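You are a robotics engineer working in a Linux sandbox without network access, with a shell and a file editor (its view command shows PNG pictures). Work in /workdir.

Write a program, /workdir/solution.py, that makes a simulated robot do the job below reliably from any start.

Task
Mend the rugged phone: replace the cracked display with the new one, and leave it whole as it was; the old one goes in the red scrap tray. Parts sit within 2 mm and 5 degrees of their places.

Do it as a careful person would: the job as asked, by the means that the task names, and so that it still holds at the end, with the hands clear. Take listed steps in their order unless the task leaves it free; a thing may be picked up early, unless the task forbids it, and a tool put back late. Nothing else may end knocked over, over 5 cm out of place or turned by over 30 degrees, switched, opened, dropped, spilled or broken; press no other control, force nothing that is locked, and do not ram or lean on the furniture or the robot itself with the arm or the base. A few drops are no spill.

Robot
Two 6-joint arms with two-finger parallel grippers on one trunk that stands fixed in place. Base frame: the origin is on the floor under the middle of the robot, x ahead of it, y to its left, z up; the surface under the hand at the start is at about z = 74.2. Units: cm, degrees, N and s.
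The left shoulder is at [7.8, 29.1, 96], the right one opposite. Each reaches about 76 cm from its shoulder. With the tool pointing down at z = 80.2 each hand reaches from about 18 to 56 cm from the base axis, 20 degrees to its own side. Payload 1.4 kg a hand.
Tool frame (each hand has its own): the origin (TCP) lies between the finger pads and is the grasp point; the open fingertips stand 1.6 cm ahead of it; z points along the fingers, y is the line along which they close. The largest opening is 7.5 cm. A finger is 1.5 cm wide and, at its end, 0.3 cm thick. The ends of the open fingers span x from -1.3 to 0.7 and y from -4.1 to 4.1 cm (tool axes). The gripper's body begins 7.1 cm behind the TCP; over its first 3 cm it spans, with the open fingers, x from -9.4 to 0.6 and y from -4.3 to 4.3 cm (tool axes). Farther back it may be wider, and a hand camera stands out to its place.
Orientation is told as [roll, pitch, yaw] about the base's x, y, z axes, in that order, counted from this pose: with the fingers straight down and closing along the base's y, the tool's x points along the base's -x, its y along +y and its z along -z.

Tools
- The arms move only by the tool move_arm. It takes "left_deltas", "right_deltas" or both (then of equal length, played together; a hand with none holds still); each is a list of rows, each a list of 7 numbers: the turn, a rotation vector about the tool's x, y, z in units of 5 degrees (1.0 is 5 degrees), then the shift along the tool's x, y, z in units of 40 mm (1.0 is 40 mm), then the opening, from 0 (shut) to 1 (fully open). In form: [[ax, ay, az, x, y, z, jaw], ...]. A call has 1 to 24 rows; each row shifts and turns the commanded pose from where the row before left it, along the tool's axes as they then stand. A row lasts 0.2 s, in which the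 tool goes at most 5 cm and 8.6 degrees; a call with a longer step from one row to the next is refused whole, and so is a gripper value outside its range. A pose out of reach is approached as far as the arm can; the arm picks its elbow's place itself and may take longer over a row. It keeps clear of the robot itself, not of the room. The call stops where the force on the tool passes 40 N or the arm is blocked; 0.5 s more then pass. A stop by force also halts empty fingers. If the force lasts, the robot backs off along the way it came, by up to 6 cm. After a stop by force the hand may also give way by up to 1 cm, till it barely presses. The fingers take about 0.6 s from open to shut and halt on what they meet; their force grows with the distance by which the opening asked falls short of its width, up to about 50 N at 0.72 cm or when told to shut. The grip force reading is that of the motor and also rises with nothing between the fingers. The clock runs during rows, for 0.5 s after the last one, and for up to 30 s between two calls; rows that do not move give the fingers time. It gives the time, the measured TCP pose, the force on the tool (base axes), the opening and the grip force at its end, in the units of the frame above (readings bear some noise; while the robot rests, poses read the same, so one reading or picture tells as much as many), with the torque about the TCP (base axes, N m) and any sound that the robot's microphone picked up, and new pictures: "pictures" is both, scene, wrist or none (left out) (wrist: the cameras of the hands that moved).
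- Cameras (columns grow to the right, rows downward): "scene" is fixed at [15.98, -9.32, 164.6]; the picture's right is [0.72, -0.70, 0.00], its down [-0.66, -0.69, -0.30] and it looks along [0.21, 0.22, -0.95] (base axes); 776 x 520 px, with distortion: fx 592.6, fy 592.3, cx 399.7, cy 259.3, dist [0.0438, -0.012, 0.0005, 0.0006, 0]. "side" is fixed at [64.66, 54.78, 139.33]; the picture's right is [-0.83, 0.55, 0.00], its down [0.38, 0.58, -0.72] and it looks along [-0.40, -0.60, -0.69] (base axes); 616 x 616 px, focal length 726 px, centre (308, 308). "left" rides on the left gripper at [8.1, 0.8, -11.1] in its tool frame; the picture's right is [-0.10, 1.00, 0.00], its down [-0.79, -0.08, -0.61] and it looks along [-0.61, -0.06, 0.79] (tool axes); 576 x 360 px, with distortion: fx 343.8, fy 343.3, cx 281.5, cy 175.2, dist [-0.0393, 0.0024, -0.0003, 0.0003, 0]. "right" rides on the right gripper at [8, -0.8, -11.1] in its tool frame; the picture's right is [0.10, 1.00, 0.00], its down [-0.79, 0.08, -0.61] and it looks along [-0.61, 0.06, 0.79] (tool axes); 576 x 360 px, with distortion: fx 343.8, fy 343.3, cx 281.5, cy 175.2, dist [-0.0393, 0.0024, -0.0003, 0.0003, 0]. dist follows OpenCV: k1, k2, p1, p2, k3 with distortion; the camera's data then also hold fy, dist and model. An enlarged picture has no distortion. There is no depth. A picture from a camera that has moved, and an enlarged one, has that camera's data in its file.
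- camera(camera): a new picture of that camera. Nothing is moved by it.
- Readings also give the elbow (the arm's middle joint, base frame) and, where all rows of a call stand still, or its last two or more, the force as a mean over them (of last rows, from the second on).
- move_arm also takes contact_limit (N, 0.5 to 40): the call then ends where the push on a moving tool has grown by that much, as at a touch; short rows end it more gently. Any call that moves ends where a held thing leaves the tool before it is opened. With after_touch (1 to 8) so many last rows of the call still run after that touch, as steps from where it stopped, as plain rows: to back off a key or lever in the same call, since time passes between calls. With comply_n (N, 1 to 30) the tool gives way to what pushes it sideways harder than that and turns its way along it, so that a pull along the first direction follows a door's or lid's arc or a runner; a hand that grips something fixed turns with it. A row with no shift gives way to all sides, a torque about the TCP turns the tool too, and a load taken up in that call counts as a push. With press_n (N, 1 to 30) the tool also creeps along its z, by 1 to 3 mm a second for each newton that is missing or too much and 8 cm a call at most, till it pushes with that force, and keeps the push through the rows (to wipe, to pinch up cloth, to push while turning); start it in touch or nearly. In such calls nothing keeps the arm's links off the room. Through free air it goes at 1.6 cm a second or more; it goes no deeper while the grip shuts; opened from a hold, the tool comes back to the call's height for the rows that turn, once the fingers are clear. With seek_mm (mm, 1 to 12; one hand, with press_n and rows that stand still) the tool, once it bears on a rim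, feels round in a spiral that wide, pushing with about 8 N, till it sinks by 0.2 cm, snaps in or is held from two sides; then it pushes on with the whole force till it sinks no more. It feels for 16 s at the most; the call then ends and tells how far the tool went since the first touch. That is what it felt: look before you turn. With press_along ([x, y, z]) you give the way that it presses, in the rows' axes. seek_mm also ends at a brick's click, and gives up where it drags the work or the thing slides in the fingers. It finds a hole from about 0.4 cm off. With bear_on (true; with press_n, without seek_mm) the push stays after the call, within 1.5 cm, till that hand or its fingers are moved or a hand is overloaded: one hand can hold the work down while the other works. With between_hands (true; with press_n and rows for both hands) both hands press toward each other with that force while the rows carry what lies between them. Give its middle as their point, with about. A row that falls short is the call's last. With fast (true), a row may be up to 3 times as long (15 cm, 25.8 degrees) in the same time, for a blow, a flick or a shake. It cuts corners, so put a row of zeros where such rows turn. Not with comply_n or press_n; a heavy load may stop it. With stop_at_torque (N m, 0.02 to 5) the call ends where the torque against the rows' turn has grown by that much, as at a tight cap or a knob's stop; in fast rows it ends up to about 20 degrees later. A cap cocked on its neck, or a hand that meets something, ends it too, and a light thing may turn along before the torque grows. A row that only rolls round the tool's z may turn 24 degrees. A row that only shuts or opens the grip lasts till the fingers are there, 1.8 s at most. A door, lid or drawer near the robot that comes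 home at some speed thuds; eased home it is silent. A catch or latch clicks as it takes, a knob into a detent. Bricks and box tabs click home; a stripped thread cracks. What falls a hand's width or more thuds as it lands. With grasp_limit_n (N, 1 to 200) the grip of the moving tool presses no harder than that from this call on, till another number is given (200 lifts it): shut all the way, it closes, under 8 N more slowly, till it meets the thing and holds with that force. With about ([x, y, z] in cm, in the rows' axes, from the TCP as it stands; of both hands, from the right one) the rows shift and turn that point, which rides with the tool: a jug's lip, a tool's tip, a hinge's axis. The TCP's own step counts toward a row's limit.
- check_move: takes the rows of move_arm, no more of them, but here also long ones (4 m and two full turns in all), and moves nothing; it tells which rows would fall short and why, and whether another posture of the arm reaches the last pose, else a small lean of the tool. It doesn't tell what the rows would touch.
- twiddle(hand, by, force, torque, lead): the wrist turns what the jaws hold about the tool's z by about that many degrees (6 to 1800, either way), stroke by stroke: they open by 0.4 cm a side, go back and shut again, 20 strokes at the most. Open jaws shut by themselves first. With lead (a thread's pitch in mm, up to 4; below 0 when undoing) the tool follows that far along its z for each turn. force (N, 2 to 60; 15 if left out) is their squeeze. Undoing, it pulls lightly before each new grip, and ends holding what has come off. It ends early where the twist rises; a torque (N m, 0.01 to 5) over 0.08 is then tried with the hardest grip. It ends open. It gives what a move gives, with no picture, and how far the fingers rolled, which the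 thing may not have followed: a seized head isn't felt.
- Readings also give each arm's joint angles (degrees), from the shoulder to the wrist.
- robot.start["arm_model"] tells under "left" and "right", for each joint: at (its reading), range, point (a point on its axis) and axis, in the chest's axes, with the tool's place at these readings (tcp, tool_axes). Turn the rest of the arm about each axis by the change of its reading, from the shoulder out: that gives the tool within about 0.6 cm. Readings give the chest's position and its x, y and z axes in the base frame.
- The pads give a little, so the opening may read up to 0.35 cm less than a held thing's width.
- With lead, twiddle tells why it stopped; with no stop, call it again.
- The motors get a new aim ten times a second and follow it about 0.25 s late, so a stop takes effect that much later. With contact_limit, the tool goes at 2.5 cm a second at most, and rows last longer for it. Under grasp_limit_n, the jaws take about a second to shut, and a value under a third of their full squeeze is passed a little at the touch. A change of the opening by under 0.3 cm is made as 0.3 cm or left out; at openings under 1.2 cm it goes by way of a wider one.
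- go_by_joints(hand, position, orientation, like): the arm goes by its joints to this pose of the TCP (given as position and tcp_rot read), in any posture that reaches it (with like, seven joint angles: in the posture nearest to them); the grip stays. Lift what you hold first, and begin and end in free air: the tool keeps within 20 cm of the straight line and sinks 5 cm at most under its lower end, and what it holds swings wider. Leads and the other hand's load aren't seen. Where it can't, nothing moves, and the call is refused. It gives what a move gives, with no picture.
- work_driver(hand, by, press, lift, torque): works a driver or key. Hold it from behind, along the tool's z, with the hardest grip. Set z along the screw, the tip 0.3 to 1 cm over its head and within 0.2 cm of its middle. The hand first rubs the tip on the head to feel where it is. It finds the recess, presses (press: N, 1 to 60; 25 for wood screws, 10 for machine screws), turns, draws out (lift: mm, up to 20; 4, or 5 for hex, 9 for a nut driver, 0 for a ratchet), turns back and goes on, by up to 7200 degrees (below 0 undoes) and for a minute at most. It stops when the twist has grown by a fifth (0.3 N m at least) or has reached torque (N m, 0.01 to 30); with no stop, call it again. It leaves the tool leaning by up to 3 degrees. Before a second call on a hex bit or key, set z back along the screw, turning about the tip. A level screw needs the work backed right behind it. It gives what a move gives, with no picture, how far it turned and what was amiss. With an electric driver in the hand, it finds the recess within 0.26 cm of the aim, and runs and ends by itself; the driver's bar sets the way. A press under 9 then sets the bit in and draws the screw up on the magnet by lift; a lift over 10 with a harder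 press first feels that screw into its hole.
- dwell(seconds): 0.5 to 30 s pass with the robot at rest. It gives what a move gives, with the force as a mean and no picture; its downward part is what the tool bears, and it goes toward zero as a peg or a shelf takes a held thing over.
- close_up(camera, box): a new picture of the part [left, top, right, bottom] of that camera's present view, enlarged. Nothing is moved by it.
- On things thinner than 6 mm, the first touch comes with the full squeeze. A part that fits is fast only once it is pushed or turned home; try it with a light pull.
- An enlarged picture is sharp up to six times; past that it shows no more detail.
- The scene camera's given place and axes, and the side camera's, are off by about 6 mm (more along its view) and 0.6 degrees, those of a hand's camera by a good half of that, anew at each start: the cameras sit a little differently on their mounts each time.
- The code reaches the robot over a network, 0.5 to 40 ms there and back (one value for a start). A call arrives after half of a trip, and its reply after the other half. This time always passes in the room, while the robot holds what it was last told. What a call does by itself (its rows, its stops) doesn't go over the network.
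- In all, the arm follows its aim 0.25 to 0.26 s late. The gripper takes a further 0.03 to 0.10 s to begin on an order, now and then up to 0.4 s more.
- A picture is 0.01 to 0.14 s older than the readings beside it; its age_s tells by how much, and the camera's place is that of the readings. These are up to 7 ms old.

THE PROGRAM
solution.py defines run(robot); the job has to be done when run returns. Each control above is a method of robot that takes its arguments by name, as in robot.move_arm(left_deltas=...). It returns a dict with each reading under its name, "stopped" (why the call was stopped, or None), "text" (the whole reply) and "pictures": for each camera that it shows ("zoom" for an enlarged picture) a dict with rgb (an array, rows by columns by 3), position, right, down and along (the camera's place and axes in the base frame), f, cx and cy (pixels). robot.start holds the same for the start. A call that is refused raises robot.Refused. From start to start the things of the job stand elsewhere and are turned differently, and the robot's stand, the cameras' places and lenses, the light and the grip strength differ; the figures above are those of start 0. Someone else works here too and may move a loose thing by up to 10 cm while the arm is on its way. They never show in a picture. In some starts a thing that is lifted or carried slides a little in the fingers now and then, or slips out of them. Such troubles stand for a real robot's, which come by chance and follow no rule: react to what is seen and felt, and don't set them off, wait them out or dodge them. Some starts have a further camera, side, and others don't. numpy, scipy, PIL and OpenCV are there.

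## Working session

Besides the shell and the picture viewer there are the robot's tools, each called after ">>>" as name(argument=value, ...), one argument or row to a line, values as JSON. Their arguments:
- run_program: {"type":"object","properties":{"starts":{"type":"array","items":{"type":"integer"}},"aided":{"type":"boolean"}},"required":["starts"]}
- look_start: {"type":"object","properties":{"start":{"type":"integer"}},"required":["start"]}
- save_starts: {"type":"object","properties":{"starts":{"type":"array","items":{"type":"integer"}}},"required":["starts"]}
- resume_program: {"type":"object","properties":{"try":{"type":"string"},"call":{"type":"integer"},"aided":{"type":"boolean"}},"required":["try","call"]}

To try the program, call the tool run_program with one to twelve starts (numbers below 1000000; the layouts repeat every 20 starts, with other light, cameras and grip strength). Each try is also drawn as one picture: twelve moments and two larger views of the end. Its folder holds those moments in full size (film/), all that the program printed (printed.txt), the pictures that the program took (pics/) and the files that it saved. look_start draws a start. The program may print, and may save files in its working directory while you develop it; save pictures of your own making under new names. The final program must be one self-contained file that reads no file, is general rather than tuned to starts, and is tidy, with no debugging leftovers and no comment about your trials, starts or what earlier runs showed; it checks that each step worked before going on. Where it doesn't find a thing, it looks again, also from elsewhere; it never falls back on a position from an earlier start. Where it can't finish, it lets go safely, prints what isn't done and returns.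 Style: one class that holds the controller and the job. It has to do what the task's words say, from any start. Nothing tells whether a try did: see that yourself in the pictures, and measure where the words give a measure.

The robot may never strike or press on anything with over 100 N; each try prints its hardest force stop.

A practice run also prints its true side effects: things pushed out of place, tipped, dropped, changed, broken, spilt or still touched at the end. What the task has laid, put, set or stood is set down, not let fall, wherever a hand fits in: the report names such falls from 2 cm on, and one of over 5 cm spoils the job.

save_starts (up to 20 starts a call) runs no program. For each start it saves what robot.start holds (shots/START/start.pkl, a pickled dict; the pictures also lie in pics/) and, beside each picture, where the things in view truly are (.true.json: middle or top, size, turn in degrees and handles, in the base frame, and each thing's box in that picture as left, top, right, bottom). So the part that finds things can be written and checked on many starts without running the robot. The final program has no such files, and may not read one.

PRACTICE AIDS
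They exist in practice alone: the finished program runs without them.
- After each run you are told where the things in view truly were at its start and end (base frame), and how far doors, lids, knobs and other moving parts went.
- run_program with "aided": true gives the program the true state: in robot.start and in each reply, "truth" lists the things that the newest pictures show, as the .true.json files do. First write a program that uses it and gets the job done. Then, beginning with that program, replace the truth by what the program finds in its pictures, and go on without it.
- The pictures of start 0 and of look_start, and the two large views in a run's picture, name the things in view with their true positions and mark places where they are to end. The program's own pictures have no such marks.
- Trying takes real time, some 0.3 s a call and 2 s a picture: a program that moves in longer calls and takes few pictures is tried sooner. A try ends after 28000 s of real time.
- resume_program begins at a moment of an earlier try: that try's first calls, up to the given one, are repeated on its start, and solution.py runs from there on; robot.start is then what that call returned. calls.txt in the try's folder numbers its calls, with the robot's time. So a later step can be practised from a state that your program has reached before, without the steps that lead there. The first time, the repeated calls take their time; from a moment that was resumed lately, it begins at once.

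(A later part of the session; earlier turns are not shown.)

```bash
cd /workdir && sed -n 1,420p dev/p2.py
```

```text
# ---------------------------------------------------------------- the parts and how they are handled

CLOSE_VIEW, LONG_VIEW = [130, 0, 430, 190], [85, 0, 475, 244]       # boxes in a hand camera's picture

# size: half length, half width and height. The fingers open to opening and take the part with their tips that
# high above its foot, at along from its middle. It meets the phone at entry above its seat, and counts as
# seated while its x, y, z and heading are within play.
BUMPER = dict(size=(.86, 3.3, 1.35), opening=7.5, tips=.45, along=0, view=CLOSE_VIEW, entry=1.1, play=(.25, .2, .3, 3),
              pull_at=(0,))
BRACKET = dict(size=(.52, 2.2, .4), opening=5.7, tips=.1, view=CLOSE_VIEW, entry=.4, play=(.13, .13, .14, 2.5),
               shape=bracket_shape(), seated=bracket_shape(True))
DISPLAY = dict(size=(5.65, 2.5, .5), opening=6.3, tips=.27, along=-3, view=LONG_VIEW, entry=.15, play=(.08, .07, .12, .8),
               shape=display_shape(), seated=display_shape(True))
BEZEL = dict(size=(7.2, 3., .7), opening=7.3, tips=.12, along=-4, view=LONG_VIEW, entry=.5, play=(.2, .14, .35, 1.2),
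             pull_at=(6, -6))

# In the order in which they come off.
PARTS = {
    'grey bumper': dict(BUMPER, shape=bumper_shape('grey', -1), seat=pose([-6.65, 0, 2.25])),
    'orange bumper': dict(BUMPER, shape=bumper_shape('orange', 1), seat=pose([6.65, 0, 2.25])),
    'bezel': dict(BEZEL, shape=bezel_shape(), seat=pose([0, 0, 2.41])),
    'near bracket': dict(BRACKET, seat=pose([-6, 0, 2.53]), along=-.1),
    'far bracket': dict(BRACKET, seat=pose([6, 0, 2.53]), along=0),
    'cracked display': dict(DISPLAY, seat=pose([0, 0, 2.43])),
    'new display': dict(DISPLAY, seat=pose([0, 0, 2.43]))}
SNAP_FITS = ('bezel', 'grey bumper', 'orange bumper')
THINGS = dict(PARTS, fixture=dict(shape=fixture_shape(), size=(9.2, 4.55, 1.8)),
              body=dict(shape=body_shape(), size=(7.2, 2.85, 2.9)),
              tray=dict(shape=tray_shape(), size=(8, 5.5, 2.4)),
              rest=dict(shape=rest_shape(), size=(3.4, 2, 1.1)),
              reserve=dict(shape=[], size=(7.6, 5, .01)))      # mat that is kept free for the bezel

HOME = dict(left=pose([27, 42, 94], DOWN), right=pose([27, -36, 94], DOWN))
NO_BIAS = (np.zeros(3), np.eye(3))
SNAP_FORCE, WEIGHT = 7., 2.         # the pull that a snap fit withstands, and the phone's weight
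MOST_GIVE, MOST_PUSH = 9., 13.      # how far a pushing arm's aim may lie from its tool; what the glass bears
# The ranges of the pulling hand's lean, and of the holding hand's place on the glass, bearing and tilt.
PULL_CHOICES = [(0, 31), (-3.5, 3.5), (.3, 1.1), (10, 120), (25, 70)]
# In the phone's frame: the bench, and the leaflet that leans back behind the phone.
SURROUNDINGS = [corners(span(40), span(60), (-1, 0)),
                np.r_[corners((11, 40), span(60), [0]), corners((19, 40), span(60), [26])]]
FINE, ROUGH = np.array([.05, .05, .2, .7, .7, .4]), np.array([.12, .12, .2, 1, 1, 1])       # tolerances of a pose


def grasp_pose(name, lean, along=None):
    """The tool's pose in a part's frame, leaning forward by lean, with the fingers at its two sides."""
    axes = turn(y=-lean) @ DOWN
    tip = np.array([.05 + .01 * lean, 0, 1.6])
    height = PARTS[name]['tips'] + (.62 - tip[0]) * np.sin(np.radians(lean))
    return pose([PARTS[name]['along'] if along is None else along, 0, height] - axes @ tip, axes)


def holding_way(body, x, y, bearing, tilt, spin):
    """The poses by which the shut right hand comes in from aside and touches the glass at x, y."""
    touch = body @ pose([x, y, 2.95], turn(z=bearing) @ turn(y=-tilt) @ turn(z=spin) @ DOWN) @ rise(-1.6)
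    return [rise(2.2) @ touch @ rise(-9), rise(2.2) @ touch, touch]


def downward(T):
    """The way in which a slanted hand pushes on the phone: down, and a little along its fingers."""
    return np.r_[.2 * T[:2, 2] / np.linalg.norm(T[:2, 2]), -1]


def holding_force(pull_at, hold_at):
    """The push that keeps the phone from tipping about its other end when a snap fit is pulled off."""
    end = THINGS['body']['size'][0]
    return (SNAP_FORCE * (end + abs(pull_at)) - WEIGHT * end) / (end + hold_at * np.sign(pull_at))


def pieces_of(name):
    return [solid['corners'] for solid in THINGS[name]['shape']]


def box_of(name):
    length, width, height = THINGS[name]['size']
    return corners(span(length), span(width), (0, height))


class Mender:
    """The controller of both arms, what is known of the bench, and the job. Whatever goes wrong
    raises a RuntimeError, after which the hands are brought to safety and the step is tried again."""

    def __init__(self, robot):
        self.robot = robot
        self.reply = robot.start
        self.part = None                                                    # the one that is being worked on
        self.arm = {hand: arm_model(robot.start, hand) for hand in HOME}
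        self.aim = {hand: self.reading(hand) for hand in HOME}
        self.jaw = {hand: 1. for hand in HOME}
        self.friction = {hand: np.array(FRICTION) for hand in HOME}
        self.play = {hand: np.zeros(6) for hand in HOME}
        self.bias = {hand: NO_BIAS for hand in HOME}                        # true against read pose
        self.in_camera = {}                                                 # each tool, seen from its camera
        self.things = {}                                                    # name: what it is on, pose, shape
        self.free = np.zeros(GRID.shape[:2], bool)                          # where bare mat was seen
        self.spot = {}                                                      # where each part last lay on the bench
        self.snapped = set(SNAP_FITS)
        self.way_out = []                                                   # of the hand that holds the phone down
        self.attempt = 0

    # ------------------------------------------------------------ readings and what is where

    def reading(self, hand):
        return pose(self.reply[hand + '_position'], turn(*self.reply[hand + '_tcp_rot']) @ DOWN)

    def opening(self, hand):
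        return self.reply[hand + '_gripper_width']

    def joints(self, hand):
        """The joint readings, refined by the finer reading of the tool's place."""
        q = np.array(self.reply[hand + '_joint angles'])[JOINTS]
        weight = np.array([6., 6, 6, 1, 1, 1])
        rows = np.r_[jacobian(self.arm[hand], q) * weight[:, None], np.eye(6)]
        error = np.r_[gap(self.reading(hand), forward(self.arm[hand], q)) * weight, np.zeros(6)]
        return q + np.linalg.lstsq(rows, error, rcond=None)[0]

    def reckoned(self, hand):
        """The tool's pose by the readings, less the play in the gears."""
        return stepped(self.reading(hand), -jacobian(self.arm[hand], self.joints(hand)) @ self.play[hand])

    def tool(self, hand):
        """Where the tool truly is."""
        shift, twist_axes = self.bias[hand]
        return pose(shift) @ self.reckoned(hand) @ pose(axes=twist_axes)

    def as_read(self, hand, T):
        """What the readings will say when the tool truly is at T."""
        shift, twist_axes = self.bias[hand]
        return pose(-shift) @ T @ pose(axes=twist_axes.T)

    def where(self, name):
        if name in self.things:
            return self.where(self.things[name]['on']) @ self.things[name]['pose']
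        return np.eye(4) if name == 'bench' else self.tool(name)

    def put(self, name, on, T):
        """Note that a thing now is at T, on the bench, on another thing or in a hand."""
        shape = THINGS[name].get('seated' if on == 'body' else 'shape', THINGS[name]['shape'])
        self.things[name] = dict(on=on, pose=inv(self.where(on)) @ T, shape=shape)

    def on(self, base):
        return [name for name, thing in self.things.items() if thing['on'] == base]

    def seat(self, name):
        return self.where('body') @ PARTS[name]['seat']

    def off_seat(self, name):
        return gap(inv(self.seat(name)) @ self.where(name), np.eye(4))

    def ground(self, points, margin=1.2):
        """The height of whatever lies under each point, or within the margin of it."""
        top = np.full(points.shape[:-1], BENCH)
        for name in set(self.things) - set(self.on('left') + self.on('right')):
            T, size = self.where(name), np.array(THINGS[name]['size'])
            inside = (np.abs(apply(inv(T), points)[..., :2]) < size[:2] + margin).all(-1)
            top[inside] = np.maximum(top[inside], T[2, 3] + size[2])
        return top

    # ------------------------------------------------------------ moving

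    def rows(self, hand, way):
        rows = []
        for before, T in zip([self.aim[hand]] + way, way):
            v, axes = gap(T, before), before[:3, :3]
            rows.append([*map(float, axes.T @ v[3:] / 5), *map(float, axes.T @ v[:3] / 4), self.jaw[hand]])
        return rows

    def command(self, hand, goals, **options):
        """Send the arm's aim along these poses."""
        way = [T for before, goal in zip([self.aim[hand]] + goals, goals) for T in between(before, goal, 4.8, 8.3)]
        for first in range(0, len(way), 24):
            before, stretch = self.joints(hand), way[first:first + 24]
            self.reply = self.robot.move_arm(**{hand + '_deltas': self.rows(hand, stretch)}, **options)
            self.aim[hand] = stretch[-1]
            self.play[hand] = np.clip(self.play[hand] + self.joints(hand) - before, -BACKLASH, BACKLASH)
            sound = self.reply['text'].partition('heard:')[2]
            if 'pop' in sound:
                self.snapped.discard(self.part)
            elif 'snap' in sound and self.part in SNAP_FITS:
                self.snapped.add(self.part)
            if self.reply['stopped'] or 'out of reach' in self.reply['text']:
                trouble = self.reply['stopped'] or f'a pose was out of reach of the {hand} arm'
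                for each in HOME:
                    self.set_aim(each, self.reading(each))
                raise RuntimeError(trouble)

    def set_aim(self, hand, T):
        """Set the aim outright: rows only add to it, so that it drifts, and a stop leaves it unknown."""
        self.aim[hand] = T
        angles = Rotation.from_matrix(T[:3, :3] @ DOWN).as_euler('xyz', degrees=True)
        try:
            self.reply = self.robot.go_by_joints(hand=hand, position=T[:3, 3].tolist(), orientation=angles.tolist(),
                                                 like=self.reply[hand + '_joint angles'])
        except self.robot.Refused:
            pass

    def leading(self, hand, q, direction):
        """The aim that makes the joints come to q in these directions, or rest there."""
        up, down = self.friction[hand]
        return forward(self.arm[hand], q + np.where(direction > 0, up, np.where(direction < 0, -down, (up - down) / 2)))

    def glide(self, hand, *goals, step=2.):
        """Move in straight lines through these true poses."""
        arm, q = self.arm[hand], self.joints(hand)
        T, way = forward(arm, q), []
        for goal in goals:
            for T in between(T, self.as_read(hand, goal), step, min(3 * step, 7.5)):
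                before, q = q, inverse(arm, T, q)
                if q is None or q[2] < 20:
                    raise RuntimeError(f'the {hand} arm cannot reach that far')
                way.append(self.leading(hand, q, (q - before) * (np.abs(q - before) > .03)))
        self.command(hand, way + way[-1:])

    def lift(self, hand, height, step=.6):
        self.glide(hand, rise(height) @ self.tool(hand), step=step)

    def travel(self, hand, goal):
        """Go to a true pose by a low way on which the fingers and their load clear everything."""
        points, step, room = np.concatenate(hand_pieces(hand, self.opening(hand))[:4]), 3., 1.8
        for name in self.on(hand):
            length, width, _ = THINGS[name]['size']
            outline = corners(np.linspace(-length, length, 8), np.linspace(-width, width, 4), [0])
            points, step, room = np.r_[points, apply(self.things[name]['pose'], outline)], 1.5, 1.
        start = self.tool(hand)
        way = [start] + between(start, goal, step, 2 * step)
        swept = np.array([apply(T, points) for T in way])
        heights = np.array([T[2, 3] for T in way])
        needed = heights + (self.ground(swept, step / 2 + .6) + room - swept[..., 2]).max(1)
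        way = [rise(max(0, up)) @ T for up, T in zip(maximum_filter1d(needed, 3) - heights, way)]
        if way[0][2, 3] > start[2, 3] + .3:
            self.glide(hand, way[0], step=1.)
        self.glide(hand, *way[1:], step=1.2 * step)
        if way[-1][2, 3] > goal[2, 3] + .3:
            self.glide(hand, goal, step=1.)
        self.set_aim(hand, self.aim[hand])

    def go_home(self, hand):
        if np.linalg.norm(gap(HOME[hand], self.tool(hand))[:3]) > 3:
            self.travel(hand, HOME[hand])

    def slant(self, hand):
        """How the tool moves when the shoulder alone lifts it by 1 cm."""
        column = jacobian(self.arm[hand], self.joints(hand))[:, 1]
        return column / column[2]

    def gauge(self, hand, tolerance):
        """The matrix that weighs a pose's error by these six tolerances. What is off sideways
        counts as it would be once the shoulder had put the height right."""
        matrix = np.eye(6)
        matrix[:, 2] = -self.slant(hand)
        matrix[2, 2] = 1
        return matrix / np.array(tolerance)[:, None]

    def within(self, hand, goal, tolerance):
        return np.abs(self.gauge(hand, tolerance) @ gap(goal, self.tool(hand))).max() < 1

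    def nudge(self, hand, goal, tolerance):
        """One small move toward a true pose, by those joints that do more good than their jitter does harm."""
        q, gauge = self.joints(hand), self.gauge(hand, tolerance)
        J = jacobian(self.arm[hand], q)
        effect, error = gauge @ J, gauge @ gap(goal, self.tool(hand))
        jitter = np.c_[np.linalg.solve(J, .04 * np.eye(6)), .09 * np.eye(6)]
        options = []
        for moved in list(itertools.product((False, True), repeat=6))[1:]:
            change, moved = np.zeros(6), np.array(moved)
            change[moved] = np.linalg.lstsq(effect[:, moved], error, rcond=None)[0]
            cost = ((error - effect @ change) ** 2).sum() + ((effect[:, moved] @ jitter[moved]) ** 2).sum()
            options.append((cost, change))
        change = min(options, key=lambda option: option[0])[1]
        change = .85 * change + (BACKLASH * np.sign(change) - self.play[hand]) * (change != 0)
        self.command(hand, [self.leading(hand, q + change, change)] * 2)
        made = (self.joints(hand) - q) * np.sign(change)
        short = np.where(made < .4 * np.abs(change), .3, np.clip(np.abs(change) - made, -.4, .3))
        known = self.friction[hand]
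        known[(change < 0).astype(int), range(6)] += .2 * short * (change != 0)
        known[:] = np.clip(known, np.multiply(FRICTION, .6), np.multiply(FRICTION, 1.6))

    def settle(self, hand, goal, tolerance, tries=12):
        """Nudge the tool until it is within these six tolerances of a true pose."""
        for _ in range(tries):
            if self.within(hand, goal, tolerance):
                return
            self.nudge(hand, goal, tolerance)

    def lower(self, hand, height):
        """Sink to this height by the shoulder alone, so that the jitter of the other joints plays no part."""
        q = self.joints(hand)
        change = np.zeros(6)
        change[1] = (height - self.tool(hand)[2, 3]) / jacobian(self.arm[hand], q)[2, 1]
        count = int(abs(change[1]) / .3) + 1
        self.command(hand, [self.leading(hand, q + change * (i + 1) / count, change) for i in range(count)])

    def relax(self, hand):
        self.command(hand, [self.leading(hand, self.joints(hand), np.zeros(6))])

    def grip(self, hand, opening, force=25):
        if opening == 0 or abs(opening / 7.5 - self.jaw[hand]) > .01:
            self.jaw[hand] = opening / 7.5
            self.command(hand, [self.aim[hand]] * 3, grasp_limit_n=force)

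    # ------------------------------------------------------------ planning

    def posture(self, hand, T):
        return posture(self.arm[hand], self.as_read(hand, T))

    def bend(self, hand, T):
        """The elbow's bend with the tool at T; 0 if that is out of reach or too near the trunk."""
        camera, q = apply(T, [8.1, 0, -11.1]), self.posture(hand, T)
        return 0 if q is None or T[0, 3] < 20 or camera[0] < 20.5 and camera[2] < 86.5 else q[2]

    def can_go(self, **ways):
        rows = {hand + '_deltas': self.rows(hand, [self.as_read(hand, T) for T in way]) for hand, way in ways.items()}
        return 'would fall short' not in self.robot.check_move(**rows)['text']

    def best_grasp(self, hand, name, *places):
        """The grasp of least lean that leaves the elbow well bent with the part at all these places, and its merit."""
        grasps = [grasp_pose(name, lean) for lean in range(0, 31, 5)]
        bends = np.array([min(self.bend(hand, T @ grasp) for T in places) for grasp in grasps])
        merits = np.maximum(np.minimum(bends, 58) - 1.5 * np.arange(7), 0)
        return grasps[merits.argmax()], merits.max()

    def rooms(self, name, near, margin=1.):
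        """Poses on the mat with bare mat around them for a part and the fingers, the nearest first."""
        half = np.array([max(PARTS[name]['size'][0], 1.6), PARTS[name]['opening'] / 2 + .4]) + margin
        points = np.dstack([GRID, np.full(GRID.shape[:2], BENCH)])
        bare = self.free & (self.ground(points, .6) == BENCH)
        fits = cv2.erode(bare.astype(np.uint8), np.ones((2 * half / CELL).astype(int) | 1))[::3, ::3] > 0
        places = points[::3, ::3][fits]
        places = places[places[:, 0] + half[0] < self.where('fixture')[0, 3] + 10]
        order = np.argsort(np.linalg.norm(places[:, :2] - near, axis=1))
        return [flat(*place, heading(self.where('fixture'))) for place in places[order]]

    def find_room(self, hand, name, near, usable):
        """The nearest room that is usable; looks over more of the mat while there is none."""
        for _ in itertools.chain([None], self.vantages(hand, near)):
            for T in self.rooms(name, near):
                if usable(T):
                    return T
        raise RuntimeError('there is no room on the mat')

    def strength(self, q):
        """The hardest push on the phone that the soft right arm can give in this posture."""
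        T = forward(self.arm['right'], q)
        give = np.linalg.norm(gap(pushing(self.arm['right'], q, 10 * downward(T)), T)[:3])
        return min(MOST_PUSH, 10 * MOST_GIVE / give)

    def plan_pull(self, name):
        """A grasp on a snap fit and a way in for the holding hand, with room between the hands and force to spare."""
        def merit(choice, along):
            grasp, way = grasp_pose(name, choice[0], along), holding_way(body, *choice[1:])
            holder, worker = [extents(T, shut) for T in way], extents(part @ grasp, gripping)
            room = min(clearance(holder[2][6:], others) - .3, clearance(holder[2], pulled) + .8)
            apart = min(clearance(extent, worker) - spare for extent, spare in zip(holder, (1.2, 0, 0)))
            value = min(apart, 2.2) + min(apart - 1, 0) + min(room, 1.5) + 2 * min(room - .7, 0)
            if min(apart, room) < 0:
                return value - 20
            q, bend = self.posture('right', way[2]), min(self.bend('left', T @ grasp) for T in places)
            if q is None or not bend:
                return value - 10
            leeway = min(q[2] - 38, np.abs(q[:, None] - self.arm['right']['range']).min(), 18)
            spare = self.strength(q) - holding_force(PARTS[name]['seat'][0, 3] + along, choice[1])
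            return value + (.35 + .1 * self.attempt) * min(spare, 1.5) + .08 * leeway + .05 * min(bend, 52)

        body, part = self.where('body'), self.where(name)
        places = [part] + [self.where(each) for each in ['reserve'] if name == 'bezel' and each in self.things]
        shut, gripping = hand_pieces('right', 0), hand_pieces('left', 2 * PARTS[name]['size'][1])
        pulled = extents(part, [np.r_[piece, piece + [0, 0, .7]] for piece in pieces_of(name)])
        others = np.concatenate([extents(body, SURROUNDINGS)] + [extents(self.where(each), [box_of(each)]) for each in self.things])
        plans, rng = [], np.random.default_rng(self.attempt)
        for enough in (6.5, 5.5, 3):
            for along, spin in itertools.product(PARTS[name]['pull_at'], ((-115, -45), (45, 115))):
                result = differential_evolution(lambda choice: -merit(choice, along), PULL_CHOICES + [spin], maxiter=28,
                                                popsize=7, polish=False, seed=rng)
                grasp, way = grasp_pose(name, result.x[0], along), holding_way(body, *result.x[1:])
                if self.can_go(left=[part @ grasp] * 4, right=[self.tool('right')] + way):
                    plans.append((-result.fun, grasp, way))
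            if plans and max(plan[0] for plan in plans) > enough:
                return max(plans, key=lambda plan: plan[0])[1:]
        raise RuntimeError(f'there is no way to hold the phone down beside the {name}')

    # ------------------------------------------------------------ looking

    def picture(self, camera, box=None):
        if box:
            view = make_view(self.robot.close_up(camera=camera, box=box)['pictures']['zoom'])
        else:
            view = make_view(self.robot.camera(camera=camera)['pictures'][camera])
        if camera in HOME:
            self.in_camera.setdefault(camera, inv(view['pose']) @ self.reading(camera))
        return dict(view, camera=camera)

    def scene(self, view):
        """All known things as a scene whose root is a picture's camera."""
        scene, camera = {name: dict(thing) for name, thing in self.things.items()}, view['camera']
        for hand in HOME:
            scene[hand] = dict(on='bench', pose=self.tool(hand), shape=hand_shape(hand, self.opening(hand), .6))
        if camera not in HOME:
            return dict(scene, bench=dict(on='camera', pose=inv(view['pose'])))
        scene[camera] = dict(on='camera', pose=self.in_camera[camera], shape=hand_shape(camera, self.opening(camera), .15))
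        return dict(scene, slack=dict(on=camera, pose=np.eye(4)), bench=dict(on='slack', pose=inv(self.tool(camera))))

    def match(self, view, names, spreads, search=0, least=.6):
        """Track these things in a picture; if enough of their edges match, keep the result and say so."""
        scene, hand = self.scene(view), view['camera']
        for name in set(self.on(hand)) - set(names):
            scene[name]['shape'] = [dict(solid, material=FINGER) for solid in scene[name]['shape']]
        if track(view, scene, names, spreads, search) < least:
            return False
        if 'slack' in spreads:
            truly, read = inv(scene['slack']['pose'] @ scene['bench']['pose']), self.reckoned(hand)
            self.bias[hand] = (truly[:3, 3] - read[:3, 3], read[:3, :3].T @ truly[:3, :3])
        for name in set(spreads) & set(self.things):
            self.things[name]['pose'] = scene[name]['pose']
        return True

    def match_phone(self, view, search=0, loose=None):
        """Correct a hand's bias by the phone; the left hand also follows the body's play in the fixture."""
        spreads = dict(slack=np.array([1, 1, 1, 3, 3, 3]) * (.22 + .7 * search ** .5))
```

```bash
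cd /workdir && sed -n 420,900p dev/p2.py; cat dev/harness.py
```

```text
        spreads = dict(slack=np.array([1, 1, 1, 3, 3, 3]) * (.22 + .7 * search ** .5))
        if view['camera'] == 'left':
            spreads['body'] = [.02, .02, 1e-3, 1e-2, 1e-2, .15]
        if loose:
            spreads[loose] = [.1, .1, .05, .5, .5, 1]
        found = self.match(view, ['fixture', 'body'] + self.on('body'), spreads, search)
        play = np.array([.1, .1, 0, 0, 0, .8])
        self.things['body']['pose'] = twist(np.clip(gap(self.things['body']['pose'], np.eye(4)), -play, play))
        return found

    def see_phone(self, hand, box, search=0, loose=None):
        view = self.picture(hand, box)
        if not (self.match_phone(view, search, loose) or self.match_phone(view, search + 1.8, loose)):
            raise RuntimeError(f'the phone does not look as expected to the {hand} hand')
        return view

    def see(self, hand, name, search=0):
        """Correct a thing's pose by a close picture; says whether it is there."""
        box = THINGS[name].get('view', LONG_VIEW)
        if self.things[name]['on'] == 'body':
            view = self.see_phone(hand, box, search, None if name in self.snapped else name)
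            return (self.match(view, [name], {name: np.full(6, 1e-3)}, least=.4)
                    or self.match(view, [name], {name: [.5, .5, .3, 4, 4, 8]}, 1.2, .7))
        tilt = .3 if THINGS[name]['size'][0] < 1 else 1.
        spread = [1, 1, .5, tilt, tilt, 5] if search else [.2, .2, .15, tilt / 2, tilt / 2, 1.5]
        return self.match(self.picture(hand, box), [name], {name: spread}, search)

    def map_mat(self, view):
        """Note where a picture shows bare mat. The arms may hide it from the scene camera."""
        tone, clear = overhead(view, self.scene(view), BENCH)
        mat = cv2.medianBlur((resemblance(tone, SHADE) > .4).astype(np.uint8), 7) > 0
        self.free = np.where(clear & (mat | (view['camera'] in HOME)), mat, self.free)

    def vantages(self, hand, near):
        """Wide pictures of the bench from one place after another, beginning with those best for this point."""
        side = 1 if hand == 'left' else -1
        places = [pose([x, side * y, 90], DOWN) for x in (25, 35) for y in (-5, 9, 23, 37)]
        places.sort(key=lambda T: np.linalg.norm(T[:2, 3] + [5, 0] - near))
        for T in [None] + [T for T in places if self.bend(hand, T)]:
            if T is None:
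                for each in HOME:
                    self.go_home(each)
            else:
                self.travel(hand, T)
            view = self.picture('scene' if T is None else hand)
            self.map_mat(view)
            yield view

    def seek(self, hand, name, heights=(0,)):
        """Search the bench for a thing whose foot may be at any of these heights, with what it carries."""
        near = self.where(name)[:2, 3]
        names = [name] + self.on(name) + [part for base in self.on(name) for part in self.on(base)]
        length, width, height = THINGS[name]['size']
        template = from_above({**{each: self.things[each] for each in names}, name: dict(self.things[name], pose=np.eye(4))},
                              np.hypot(length, width) + 1.5)
        for view in self.vantages(hand, near):
            rest = {key: node for key, node in self.scene(view).items() if key not in names}
            for x, y, yaw, _ in best_places(template, *overhead(view, rest, BENCH + heights[0] + .8 * height)):
                self.put(name, 'bench', flat(x, y, BENCH + heights[0], yaw))
                if self.confirm(view, names):
                    return
            self.put(name, 'bench', flat(*near, BENCH + heights[0], 0))
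        raise RuntimeError(f'the {name} is nowhere to be seen')

    def confirm(self, view, names):
        """Check a thing's supposed place in an enlarged picture, and refine it."""
        name, guess = names[0], self.where(names[0])
        length, width, height = THINGS[name]['size']
        uv = pixels(view, apply(placed(self.scene(view), name), corners(span(length + 2), span(width + 2), (0, height))))
        half = np.minimum(np.array([1.6, 1]) * (np.ptp(uv, axis=0) / [3.2, 2]).max(), view['size'] / 2)
        middle = np.clip(uv.mean(0), half, view['size'] - half)
        view = self.picture(view['camera'], [int(v) for v in (*middle - half, *middle + half)])
        if not self.match(view, names, {name: [1, 1, 1, 2, 2, 8]}, 1.5):
            return False
        eye, T = inv(placed(self.scene(view), 'bench'))[:3, 3], self.where(name)
        self.put(name, 'bench', flat(*eye + (T[:3, 3] - eye) * (guess[2, 3] - eye[2]) / (T[2, 3] - eye[2]), heading(T)))
        return True

    def calibrate(self, hand):
        """Find the fingers in the hand's own camera, over bare mat."""
        def above(T):
            return T @ pose([-3, 0, 4.6], DOWN)

        near = self.where('fixture')[:2, 3] + [-8 + 4 * self.attempt, 12 if hand == 'left' else -11]
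        self.travel(hand, above(self.find_room(hand, 'grey bumper', near, lambda T: self.bend(hand, above(T)))))
        self.grip(hand, 5.3)
        view = self.picture(hand, CLOSE_VIEW)
        scene = {hand: dict(on='camera', pose=inv(view['pose']) @ self.reading(hand))}
        priors = {hand: (scene[hand]['pose'], np.array([.5, .5, .5, .3, .3, .3]))}
        points, tangents = finger_outline(self.opening(hand))
        for reach in (40, 12, 7, 4, 3):
            S = project_edges(view, scene[hand]['pose'], points, tangents)
            S.update(name=np.full(len(points), hand), a=np.full(len(points), FINGER), b=np.full(len(points), MAT))
            if reach > 12:
                shift = find_shifts(view, S, np.eye(3), .9)[0]
                seen, quality = pixels(view, S['at'] + shift), np.ones(len(points))
            else:
                seen, quality = find_edges(view, S, reach)
            miss = adjust(view, scene, priors, S, seen, quality, min(8, max(1, reach / 3)))
        if ((quality > .4) & (np.abs(miss) < 1.3)).mean() < .75:
            raise RuntimeError(f'the {hand} fingers do not show clearly')
        self.in_camera[hand] = scene[hand]['pose']

    # ------------------------------------------------------------ taking and laying down

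    def holds(self, hand, name):
        return -.5 < self.opening(hand) - 2 * PARTS[name]['size'][1] < .15

    def grasp(self, hand, name, grasp):
        """Bring the open fingers down beside a part, steering by its picture, and shut them on it."""
        def over(height):
            return rise(height) @ self.where(name) @ grasp

        part = PARTS[name]
        self.grip(hand, part['opening'])
        self.travel(hand, over(part['size'][2] + 2))
        self.expect(hand, name, 2)
        self.glide(hand, over(part['size'][2] + .6), step=.7)
        self.expect(hand, name, .6)
        self.settle(hand, over(part['size'][2] + .3), ROUGH, 4)
        self.glide(hand, over(.03), step=.3)
        for extra in (0, .08, .16):
            self.settle(hand, over(extra), [.12, .15, .06, 1, 1, 1.5], 6)
            self.expect(hand, name)
            self.settle(hand, over(extra), [.25, .3, .08, 2, 2, 3], 4)
            self.relax(hand)
            self.grip(hand, 0)
            if self.holds(hand, name):
                if self.things[name]['on'] == 'bench':
                    self.spot[name] = self.where(name)
                x, _, z, roll, pitch, _ = gap(grasp @ inv(self.tool(hand)) @ self.where(name), np.eye(4))
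                self.put(name, hand, self.tool(hand) @ inv(grasp) @ twist(np.array([x, 0, z, roll, pitch, 0])))
                return
            self.grip(hand, part['opening'])
        raise RuntimeError(f'the fingers did not get hold of the {name}')

    def expect(self, hand, name, search=0):
        """Make sure that a thing is about where it was; if not, search for it and have the step begin anew."""
        if not self.see(hand, name, search):
            if self.things[name]['on'] == 'bench':
                self.seek(hand, name, (self.where(name)[2, 3] - BENCH,))
            raise RuntimeError(f'the {name} was not where it had been')

    def take(self, hand, name, destination):
        """Pick up a loose part with a grasp that also suits its destination."""
        if self.things[name]['on'] != hand:
            grasp, merit = self.best_grasp(hand, name, self.where(name), destination)
            if not merit:
                raise RuntimeError(f'the {name} is out of reach')
            self.grasp(hand, name, grasp)
            self.lift(hand, 1.3, .4)

    def lay(self, hand, name, T):
        """Set the held part down at T, let go and see that it lies there."""
        goal = T @ inv(self.things[name]['pose'])
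        self.travel(hand, rise(1.2) @ goal)
        self.glide(hand, rise(-.7) @ goal, step=.3)
        self.relax(hand)
        self.put(name, 'bench', flat(*self.where(name)[:2, 3], T[2, 3], heading(self.where(name))))
        self.grip(hand, PARTS[name]['opening'])
        self.lift(hand, PARTS[name]['size'][2] + 2)
        self.expect(hand, name, 1.3)

    def park(self, hand, name, near, suits):
        """Lay the held part on the nearest free mat that suits."""
        def usable(T):
            return suits(T) and self.bend(hand, T @ held) > 42 and self.can_go(**{hand: [rise(5) @ T @ held, T @ held]})

        held = inv(self.things[name]['pose'])
        for _ in range(4):
            T = self.find_room(hand, name, near, usable)
            self.travel(hand, rise(3) @ T @ held)
            self.map_mat(self.picture(hand))
            if any(np.allclose(T, room) for room in self.rooms(name, near, .4)):
                return self.lay(hand, name, T)
        raise RuntimeError(f'there is no room for the {name}')

    # ------------------------------------------------------------ snap fits

    def hold_down(self, way):
        """Press the phone into its fixture with the tips of the shut right hand."""
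        back, over, touch = way
        self.grip('right', 0)
        self.way_out = [back]
        self.glide('right', back, step=3)
        self.set_aim('right', self.aim['right'])
        self.see_phone('right', LONG_VIEW, 6)
        self.glide('right', over, step=1.5)
        self.see_phone('right', LONG_VIEW, 1.2)
        self.settle('right', over, [.25, .25, .4, 2, 2, 2], 4)
        self.way_out = [self.tool('right'), back]
        self.glide('right', rise(-1.) @ touch, step=.5)
        q = self.joints('right')
        forces = np.linspace(2, self.strength(q), 8)
        if self.part in self.snapped:
            self.command('right', [pushing(self.arm['right'], q, force * downward(touch)) for force in forces])

    def stop_holding(self):
        way, self.way_out = self.way_out, []
        if way:
            self.relax('right')
            self.glide('right', *way, step=1.2)
            self.glide('right', HOME['right'], step=3)
            self.bias['right'] = NO_BIAS

    def pull_off(self, name):
        """Pull a snap fit off the phone, which the other hand holds down."""
        self.go_home('right')
        grasp, way = self.plan_pull(name)
        self.grasp('left', name, grasp)
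        self.hold_down(way)
        start = self.tool('left')
        for height in (.7, 1.2, 1.8, 2.5, 3.5):
            if name in self.snapped and self.tool('left')[2, 3] < start[2, 3] + .6:
                self.glide('left', rise(height) @ start, step=.25)
        if name in self.snapped:
            self.glide('left', rise(-.2) @ start, step=.25)
            raise RuntimeError(f'the {name} did not come off')
        self.stop_holding()
        self.lift('left', 1.5, .4)
        self.see_phone('left', LONG_VIEW, 1)

    def press(self, name, most):
        """Push down harder and harder until the part snaps in."""
        q = self.joints('left')
        for force in range(8, most + 1, 4):
            if name not in self.snapped:
                self.command('left', [pushing(self.arm['left'], q, [0, 0, -force])] * 2)
        self.command('left', [self.leading('left', q, np.zeros(6))])

    def press_home(self, name):
        """Press on a snap fit that lies on its seat, with a fingertip on either side of its middle."""
        def over(height):
            return rise(height) @ self.seat(name) @ touch

        part = PARTS[name]
        grasp, _ = self.best_grasp('left', name, self.seat(name) @ pose([-part['along'], 0, 0]))
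        touch = pose([-part['along'], 0, part['size'][2] - part['tips']]) @ grasp
        self.grip('left', 5.)
        self.travel('left', over(1.8))
        self.see_phone('left', LONG_VIEW, 1.2)
        self.glide('left', over(.7), step=.5)
        self.settle('left', stepped(over(.1), self.slant('left') * .5), [.2, .07, .2, 1, 1, 1])
        self.lower('left', over(-.1)[2, 3])
        self.press(name, 32)
        self.lift('left', 2)

    # ------------------------------------------------------------ fitting

    def measure_hold(self, name):
        """See how the part sits in the left hand, over the bare place that it came from."""
        above = rise(1.3) @ self.spot[name] @ inv(self.things[name]['pose'])
        if np.linalg.norm(gap(above, self.tool('left'))[:3]) > 2:
            self.travel('left', above)
        self.put(name, 'left', self.where(name))
        view = self.picture('left', PARTS[name]['view'])
        if not (self.match(view, [name], {name: [.2, .05, .2, 1, .5, .5]}, .4, .65)
                or self.match(view, [name], {name: [.5, .1, .5, 2, 8, 1]}, 1.2)):
            raise RuntimeError(f'the {name} does not show clearly in the hand')

    def see_fit(self, name, search=0):
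        """See the phone and the part that is held over it, which may have slid in the fingers."""
        view, held = self.see_phone('left', PARTS[name]['view'], search), self.things[name]
        held['shape'], before = PARTS[name].get('seated', held['shape']), held['pose']
        if (not self.match(view, [name], {name: [.06, .02, .06, .5, .5, .3]}, least=.7)
                or np.abs(gap(held['pose'], before) / [.08, .08, .08, 1, 1, 1]).max() > 1):
            self.match(view, [name], {name: [.4, .05, .4, 1, 5, 1]}, .8, .75)

    def align(self, name, shift):
        """Bring the held part to where lowering it by the shoulder will take it into its seat, shifted
        so. Gives the tool's height for the seated part."""
        def over(height):
            entering = rise(entry - .1) @ self.seat(name) @ pose([*shift, 0]) @ inv(self.things[name]['pose'])
            return stepped(entering, self.slant('left') * (height - entry + .1))

        entry = PARTS[name]['entry']
        self.glide('left', over(entry + .4), step=.5)
        for _ in range(5):
            self.settle('left', over(entry + .3), FINE)
            self.see_fit(name)
            if self.within('left', over(entry + .3), 1.4 * FINE):
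                break
        return over(0)[2, 3]

    def fit(self, name):
        """Bring the held part into its seat; where it rides on something, try a little aside."""
        part = PARTS[name]
        self.travel('left', rise(part['entry'] + 1.2) @ self.seat(name) @ inv(self.things[name]['pose']))
        self.see_fit(name, 1.5)
        brackets = [self.off_seat(other)[0] for other in self.on('body') if name == 'bezel' and 'bracket' in other]
        for shift in ((0, 0), (0, 0), (-.07, 0), (.07, 0), (0, .06), (0, -.06), (-.14, 0), (.14, 0)):
            if (self.hook_on if 'bumper' in name else self.set_in)(name, np.add(shift, (sum(brackets) / 2, 0))):
                return
        raise RuntimeError(f'the {name} does not go into its seat')

    def set_in(self, name, shift):
        """Lower a part until it rests, and see whether that is in its seat."""
        self.lower('left', self.align(name, shift) - .3)
        self.see_fit(name)
        return self.sits(name)

    def hook_on(self, name, shift):
        """Lower a bumper just beyond the phone's end, draw it against that end and press it on."""
        end = np.sign(PARTS[name]['seat'][0, 3])
        self.grip('left', 0, 50)
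        self.lower('left', self.align(name, shift + [.15 * end, 0]) + .6)
        for height in (.35, -.1):
            self.glide('left', self.seat(name) @ pose([-.2 * end, 0, height]) @ inv(self.things[name]['pose']), step=.2)
        self.press(name, 28)
        return name in self.snapped

    def sits(self, name):
        return (np.abs(self.off_seat(name)[[0, 1, 2, 5]]) < np.array(PARTS[name]['play']) * (1 + self.attempt / 5)).all()

    def check_seat(self, name):
        if not (self.see('left', name, .8) and self.sits(name)):
            raise RuntimeError(f'the {name} does not sit in its seat')

    # ------------------------------------------------------------ the job's steps

    def find_phone(self):
        self.put('fixture', 'bench', flat(42, 8, BENCH, 0))
        self.put('body', 'fixture', self.where('fixture'))
        for name in list(PARTS)[:-1]:
            self.put(name, 'body', self.seat(name))
        self.seek('left', 'fixture')

    def find_others(self):
        phone = self.where('fixture')
        self.put('tray', 'bench', phone @ pose([0, -20, 0]))
        self.seek('right', 'tray')
        self.put('new display', 'bench', phone @ pose([0, 15, 0]))
        self.seek('left', 'new display', (1.1,))
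        self.put('rest', 'bench', rise(-1.1) @ self.where('new display'))

    def get_ready(self, hand):
        self.calibrate(hand)
        if hand == 'left':
            self.travel(hand, self.where('body') @ pose([-3, 0, 10], DOWN))
            self.see_phone(hand, LONG_VIEW, 4)
        else:
            self.go_home(hand)

    def parking(self, name):
        """Where a part that is to go back on had best wait, and a test of whether it can be fetched from a place."""
        least = min(48, self.best_grasp('left', name, self.seat(name))[1] - 2)
        near = apply(self.where('fixture'), [PARTS[name]['seat'][0, 3] / 2, 11, 0])[:2]
        return near, lambda T: self.best_grasp('left', name, T, self.seat(name))[1] > least

    def keep_room(self):
        grasp, _ = self.plan_pull('bezel')
        near, suits = self.parking('bezel')
        room = self.find_room('left', 'bezel', near, lambda T: suits(T) and self.bend('left', T @ grasp) > 45)
        self.put('reserve', 'bench', room)

    def remove(self, name):
        """Take a part off the phone and lay it on the mat."""
        self.part = name
        if self.things[name]['on'] == 'body' and name in self.snapped:
            self.pull_off(name)
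        elif self.things[name]['on'] == 'bench' and self.where(name)[2, 3] < BENCH + .6:
            return self.check_lies(name)
        self.take('left', name, self.where(name))
        if name == 'bezel':
            self.things.pop('reserve', None)
        self.park('left', name, *self.parking(name))

    def check_lies(self, name):
        self.travel('left', rise(3) @ self.where(name) @ grasp_pose(name, 0))
        self.expect('left', name, 2)

    def scrap(self, name):
        """Lay the old display in the tray; if no hand reaches both, pass it on by way of the mat."""
        def in_tray():
            return self.where('tray') @ rise(.4)

        def merit(hand, *places):
            return self.best_grasp(hand, name, *places)[1]

        self.part = name
        for _ in range(3):
            hand, other = sorted(HOME, reverse=True, key=lambda hand: (
                name in self.on(hand), merit(hand, self.where(name), in_tray()), merit(hand, self.where(name))))
            self.go_home(other)
            self.take(hand, name, in_tray() if merit(hand, self.where(name), in_tray()) else self.where(name))
            held = inv(self.things[name]['pose'])
            if self.bend(hand, rise(4) @ in_tray() @ held):
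                self.travel(hand, rise(4) @ in_tray() @ held)
                self.expect(hand, 'tray', 2.5)
                self.lay(hand, name, in_tray())
                return self.go_home('right')
            self.park(hand, name, (32, 0), lambda T: merit(other, T, in_tray()))
        raise RuntimeError('the tray is out of reach')

    def mount(self, name):
        """Put a part on the phone."""
        self.part = name
        if name not in self.snapped:
            self.take('left', name, self.seat(name))
            self.measure_hold(name)
            self.fit(name)
            self.relax('left')
            self.put(name, 'body', self.seat(name))
            self.grip('left', PARTS[name]['opening'])
            self.lift('left', 2)
        if name in SNAP_FITS and name not in self.snapped:
            self.check_seat(name)
            self.press_home(name)
        if name in self.snapped:
            self.put(name, 'body', self.seat(name))
        elif name in SNAP_FITS:
            raise RuntimeError(f'the {name} did not snap in')
        self.check_seat(name)

    def recover(self):
        """After a trouble: note what was lost from the fingers, and get the hands into free air."""
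        self.stop_holding()
        for hand in HOME:
            self.relax(hand)
            for name in self.on(hand):
                if name in self.snapped:
                    self.put(name, 'body', self.seat(name))
                    self.grip(hand, PARTS[name]['opening'])
                elif not self.holds(hand, name):
                    T = self.where(name)
                    self.put(name, 'bench', flat(*T[:2, 3], self.ground(T[None, :3, 3], 0)[0], heading(T)))
            if self.tool(hand)[2, 3] < BENCH + 7:
                self.lift(hand, 2)

    def persist(self, step, *arguments):
        """Do a step, trying again after troubles; says whether it got done."""
        for self.attempt in range(6):
            try:
                if self.attempt:
                    self.recover()
                step(*arguments)
                return True
            except (RuntimeError, self.robot.Refused) as trouble:
                print(f'Trouble: {trouble}.')
        return False

    def withdraw(self):
        """Lay down whatever is held, if need be where it came from, and clear the hands away."""
        self.recover()
        for hand in HOME:
            for name in self.on(hand):
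                if name in self.spot or self.attempt > 1:
                    self.lay(hand, name, self.spot.get(name, self.seat(name)))
                else:
                    self.park(hand, name, self.where(name)[:2, 3], lambda T: True)
            self.go_home(hand)

    def steps(self):
        steps = [('find the phone', self.find_phone), ('find the tray and the new display', self.find_others)]
        steps += [(f'set up the {hand} camera', self.get_ready, hand) for hand in ('right', 'left')]
        steps += [('find room for the bezel', self.keep_room)]
        steps += [(f'take off the {name}', self.remove, name) for name in list(PARTS)[:-2]]
        steps += [('lay the cracked display in the tray', self.scrap, 'cracked display')]
        return steps + [(f'fit the {name}', self.mount, name) for name in list(PARTS)[::-1] if name != 'cracked display']

    def mend(self):
        steps = self.steps()
        while steps and self.persist(*steps[0][1:]):
            steps.pop(0)
        self.persist(self.withdraw)
        print('Not done: ' + ', '.join(step[0] for step in steps) + '.' if steps else 'The phone is mended.')


def run(robot):
    Mender(robot).mend()

# ---- development harness
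import pickle, os, time as _time, traceback
np.set_printoptions(precision=2,suppress=True,linewidth=170)
class Proxy:
    def __init__(s,robot,n0=0): s._r=robot; s.n=n0; s.start=robot.start; s.Refused=robot.Refused; s.log=[]; s.pic=None
    def __getattr__(s,k):
        f=getattr(s._r,k)
        def g(**kw):
            s.n+=1; r=f(**kw)
            if k in('camera','close_up'):
                p=r['pictures']['zoom' if k=='close_up' else kw['camera']]; cv2.imwrite(f'v{s.n:04d}.png',p['rgb'][:,:,::-1]); s.pic=(s.n,kw['camera'],{a:b for a,b in p.items() if a!='rgb'})
            elif k!='check_move':
                s.log.append(dict(n=s.n,kw=kw,rep={a:b for a,b in r.items() if a not in('pictures','truth','text')}))
                if 'heard' in r['text']: note('HEARD',r['text'].split('heard:')[1].strip()[:60])
                if r['stopped']: note('STOPPED',r['stopped'])
                if 'out of reach' in r['text']: note('REACH',r['text'].split('out of reach')[1][20:170])
            elif 'would fall short' in r['text']: note('CHECK',r['text'][:200].replace('\n',' '))
            return r
        return g
_track=track; TRACKS=[]; PROXY=[]; LOG=open('dev.txt','w')
def note(*a): print(f'[{PROXY[0].n}]',*a,file=LOG,flush=True)
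def strip(scene): return {k:dict(on=v['on'],pose=v['pose'],w=None) for k,v in scene.items()}
def track(view,scene,names,spreads,search=0):
    before=strip(scene); r=_track(view,scene,names,spreads,search); m=PROXY[1]
    TRACKS.append(dict(seated=scene[names[0]]['shape'] is THINGS[names[0]].get('seated'),pic=PROXY[0].pic,before=before,after=strip(scene),names=names,spreads=spreads,search=search,r=r,w={h:m.opening(h) for h in m.arm}))
    note('   see',view['camera'][0],names[0][:7],f's{search:g}',f'{r:.2f}',*[f"{k[:5]}{gap(inv(before[k]['pose'])@scene[k]['pose'],np.eye(4))}" for k in spreads if k!='body' and spreads[k][0]>.01]); return r
def snapshot(m):
    pickle.dump({k:v for k,v in m.__dict__.items() if k not in('robot','reply','arm','steps')},open(f'state{m.robot.n:04d}.pkl','wb'))
def wrap(name,after=None):
    f=getattr(Mender,name)
    def g(m,*a,**k):
        n=m.robot.n
        try: r=f(m,*a,**k)
        except RuntimeError as e:
            if not hasattr(e,'told'): note('TROUBLE in',name,e); e.told=1
            raise
        if after:
            s=after(m,r,*a)
            if s: note(' ',name,s)
        return r
    setattr(Mender,name,g)
def xyh(T): return np.array([*T[:3,3],heading(T)])
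wrap('grasp',lambda m,r,h,n,G:f"{n} w={m.opening(h)} lean {np.degrees(np.arcsin(G[0,2])):.0f} held {gap(G@m.things[n]['pose'],np.eye(4))}")
wrap('grip',lambda m,r,h,o,*a:f'w={m.opening(h)}' if o==0 else '')
wrap('lay',lambda m,r,h,n,T:f'{n} {xyh(T)} -> {xyh(m.where(n))}')
wrap('seek',lambda m,r,h,n,*a:f'{n} {xyh(m.where(n))}')
wrap('calibrate',lambda m,r,h:f'{h} {m.in_camera[h][:3,3]}')
wrap('hold_down',lambda m,r,w:f"tip {apply(inv(m.where('body'))@m.tool('right'),[0,0,1.6])} want {apply(inv(m.where('body'))@w[2],[0,0,1.6])} F {m.reply['right_ft_force']}")
wrap('lower',lambda m,r,h,z:' '.join(f'{n} {m.off_seat(n)}' for n in m.on(h)))
wrap('sits',lambda m,r,n:f'{n} {r} {m.off_seat(n)}')
wrap('align',lambda m,r,n,s:f"{n} {s} -> {m.off_seat(n)[:2]-m.slant('left')[:2]*(m.off_seat(n)[2]-PARTS[n]['entry']+.1)}")
wrap('press',lambda m,r,n,f:f"{n} {n in m.snapped} {m.off_seat(n)}")
wrap('measure_hold',lambda m,r,n:f"{n} {gap(m.things[n]['pose'],np.eye(4))[:3]}")
wrap('plan_pull',lambda m,r,n:f"{n} at {r[0][0,3]:.1f} lean {np.degrees(np.arcsin(r[0][0,2])):.0f} hold {apply(inv(m.where('body'))@r[1][2],[0,0,1.6])[0]:.1f} strength {m.strength(m.posture('right',r[1][2])):.1f} q {m.posture('right',r[1][2]).round()} apart {clearance(extents(r[1][2],hand_pieces('right',0)),extents(m.where(n)@r[0],hand_pieces('left',6.5))):.1f}")
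for _n in('command','glide','see_phone','expect','find_room','pull_off','check_seat','fit','park','take','mount','remove'): wrap(_n)
_persist=Mender.persist
def persist(m,step,*a):
    snapshot(m); note('=====',step.__name__ if step.__name__!='g' else '',*a,f't={m.reply["time_s"]:.0f}'); n=m.robot.n
    if STOP and STOP(step,a,m): raise SystemExit
    r=_persist(m,step,*a); print(n,*a,'ok' if r else 'FAILED',m.attempt or '',end='; '); return r
Mender.persist=persist; STOP=None
def begin(robot,state=None,n0=0):
    if state: n0=int(state[-8:-4])
    p=Proxy(robot,n0); m=Mender(p); PROXY[:]=[p,m]
    if state:
        m.__dict__.update(pickle.load(open('/workdir/runs/'+state,'rb')))
        for k,t in m.things.items(): t['shape']=THINGS[k].get('seated' if t['on']=='body' else 'shape',THINGS[k]['shape'])
    return m
def finish(m): pickle.dump(dict(calls=m.robot.log,tracks=TRACKS),open('log.pkl','wb'))
def run(robot,state=None,first=None):
    m=begin(robot,state)
    if first:
        steps=m.steps(); i=[k for k,s in enumerate(steps) if first in s[0]][0]; m.steps=lambda:steps[i:]
    try: m.mend()
    except SystemExit: pass
    finally: finish(m); print('calls',m.robot.n,'t',m.reply['time_s'])
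```

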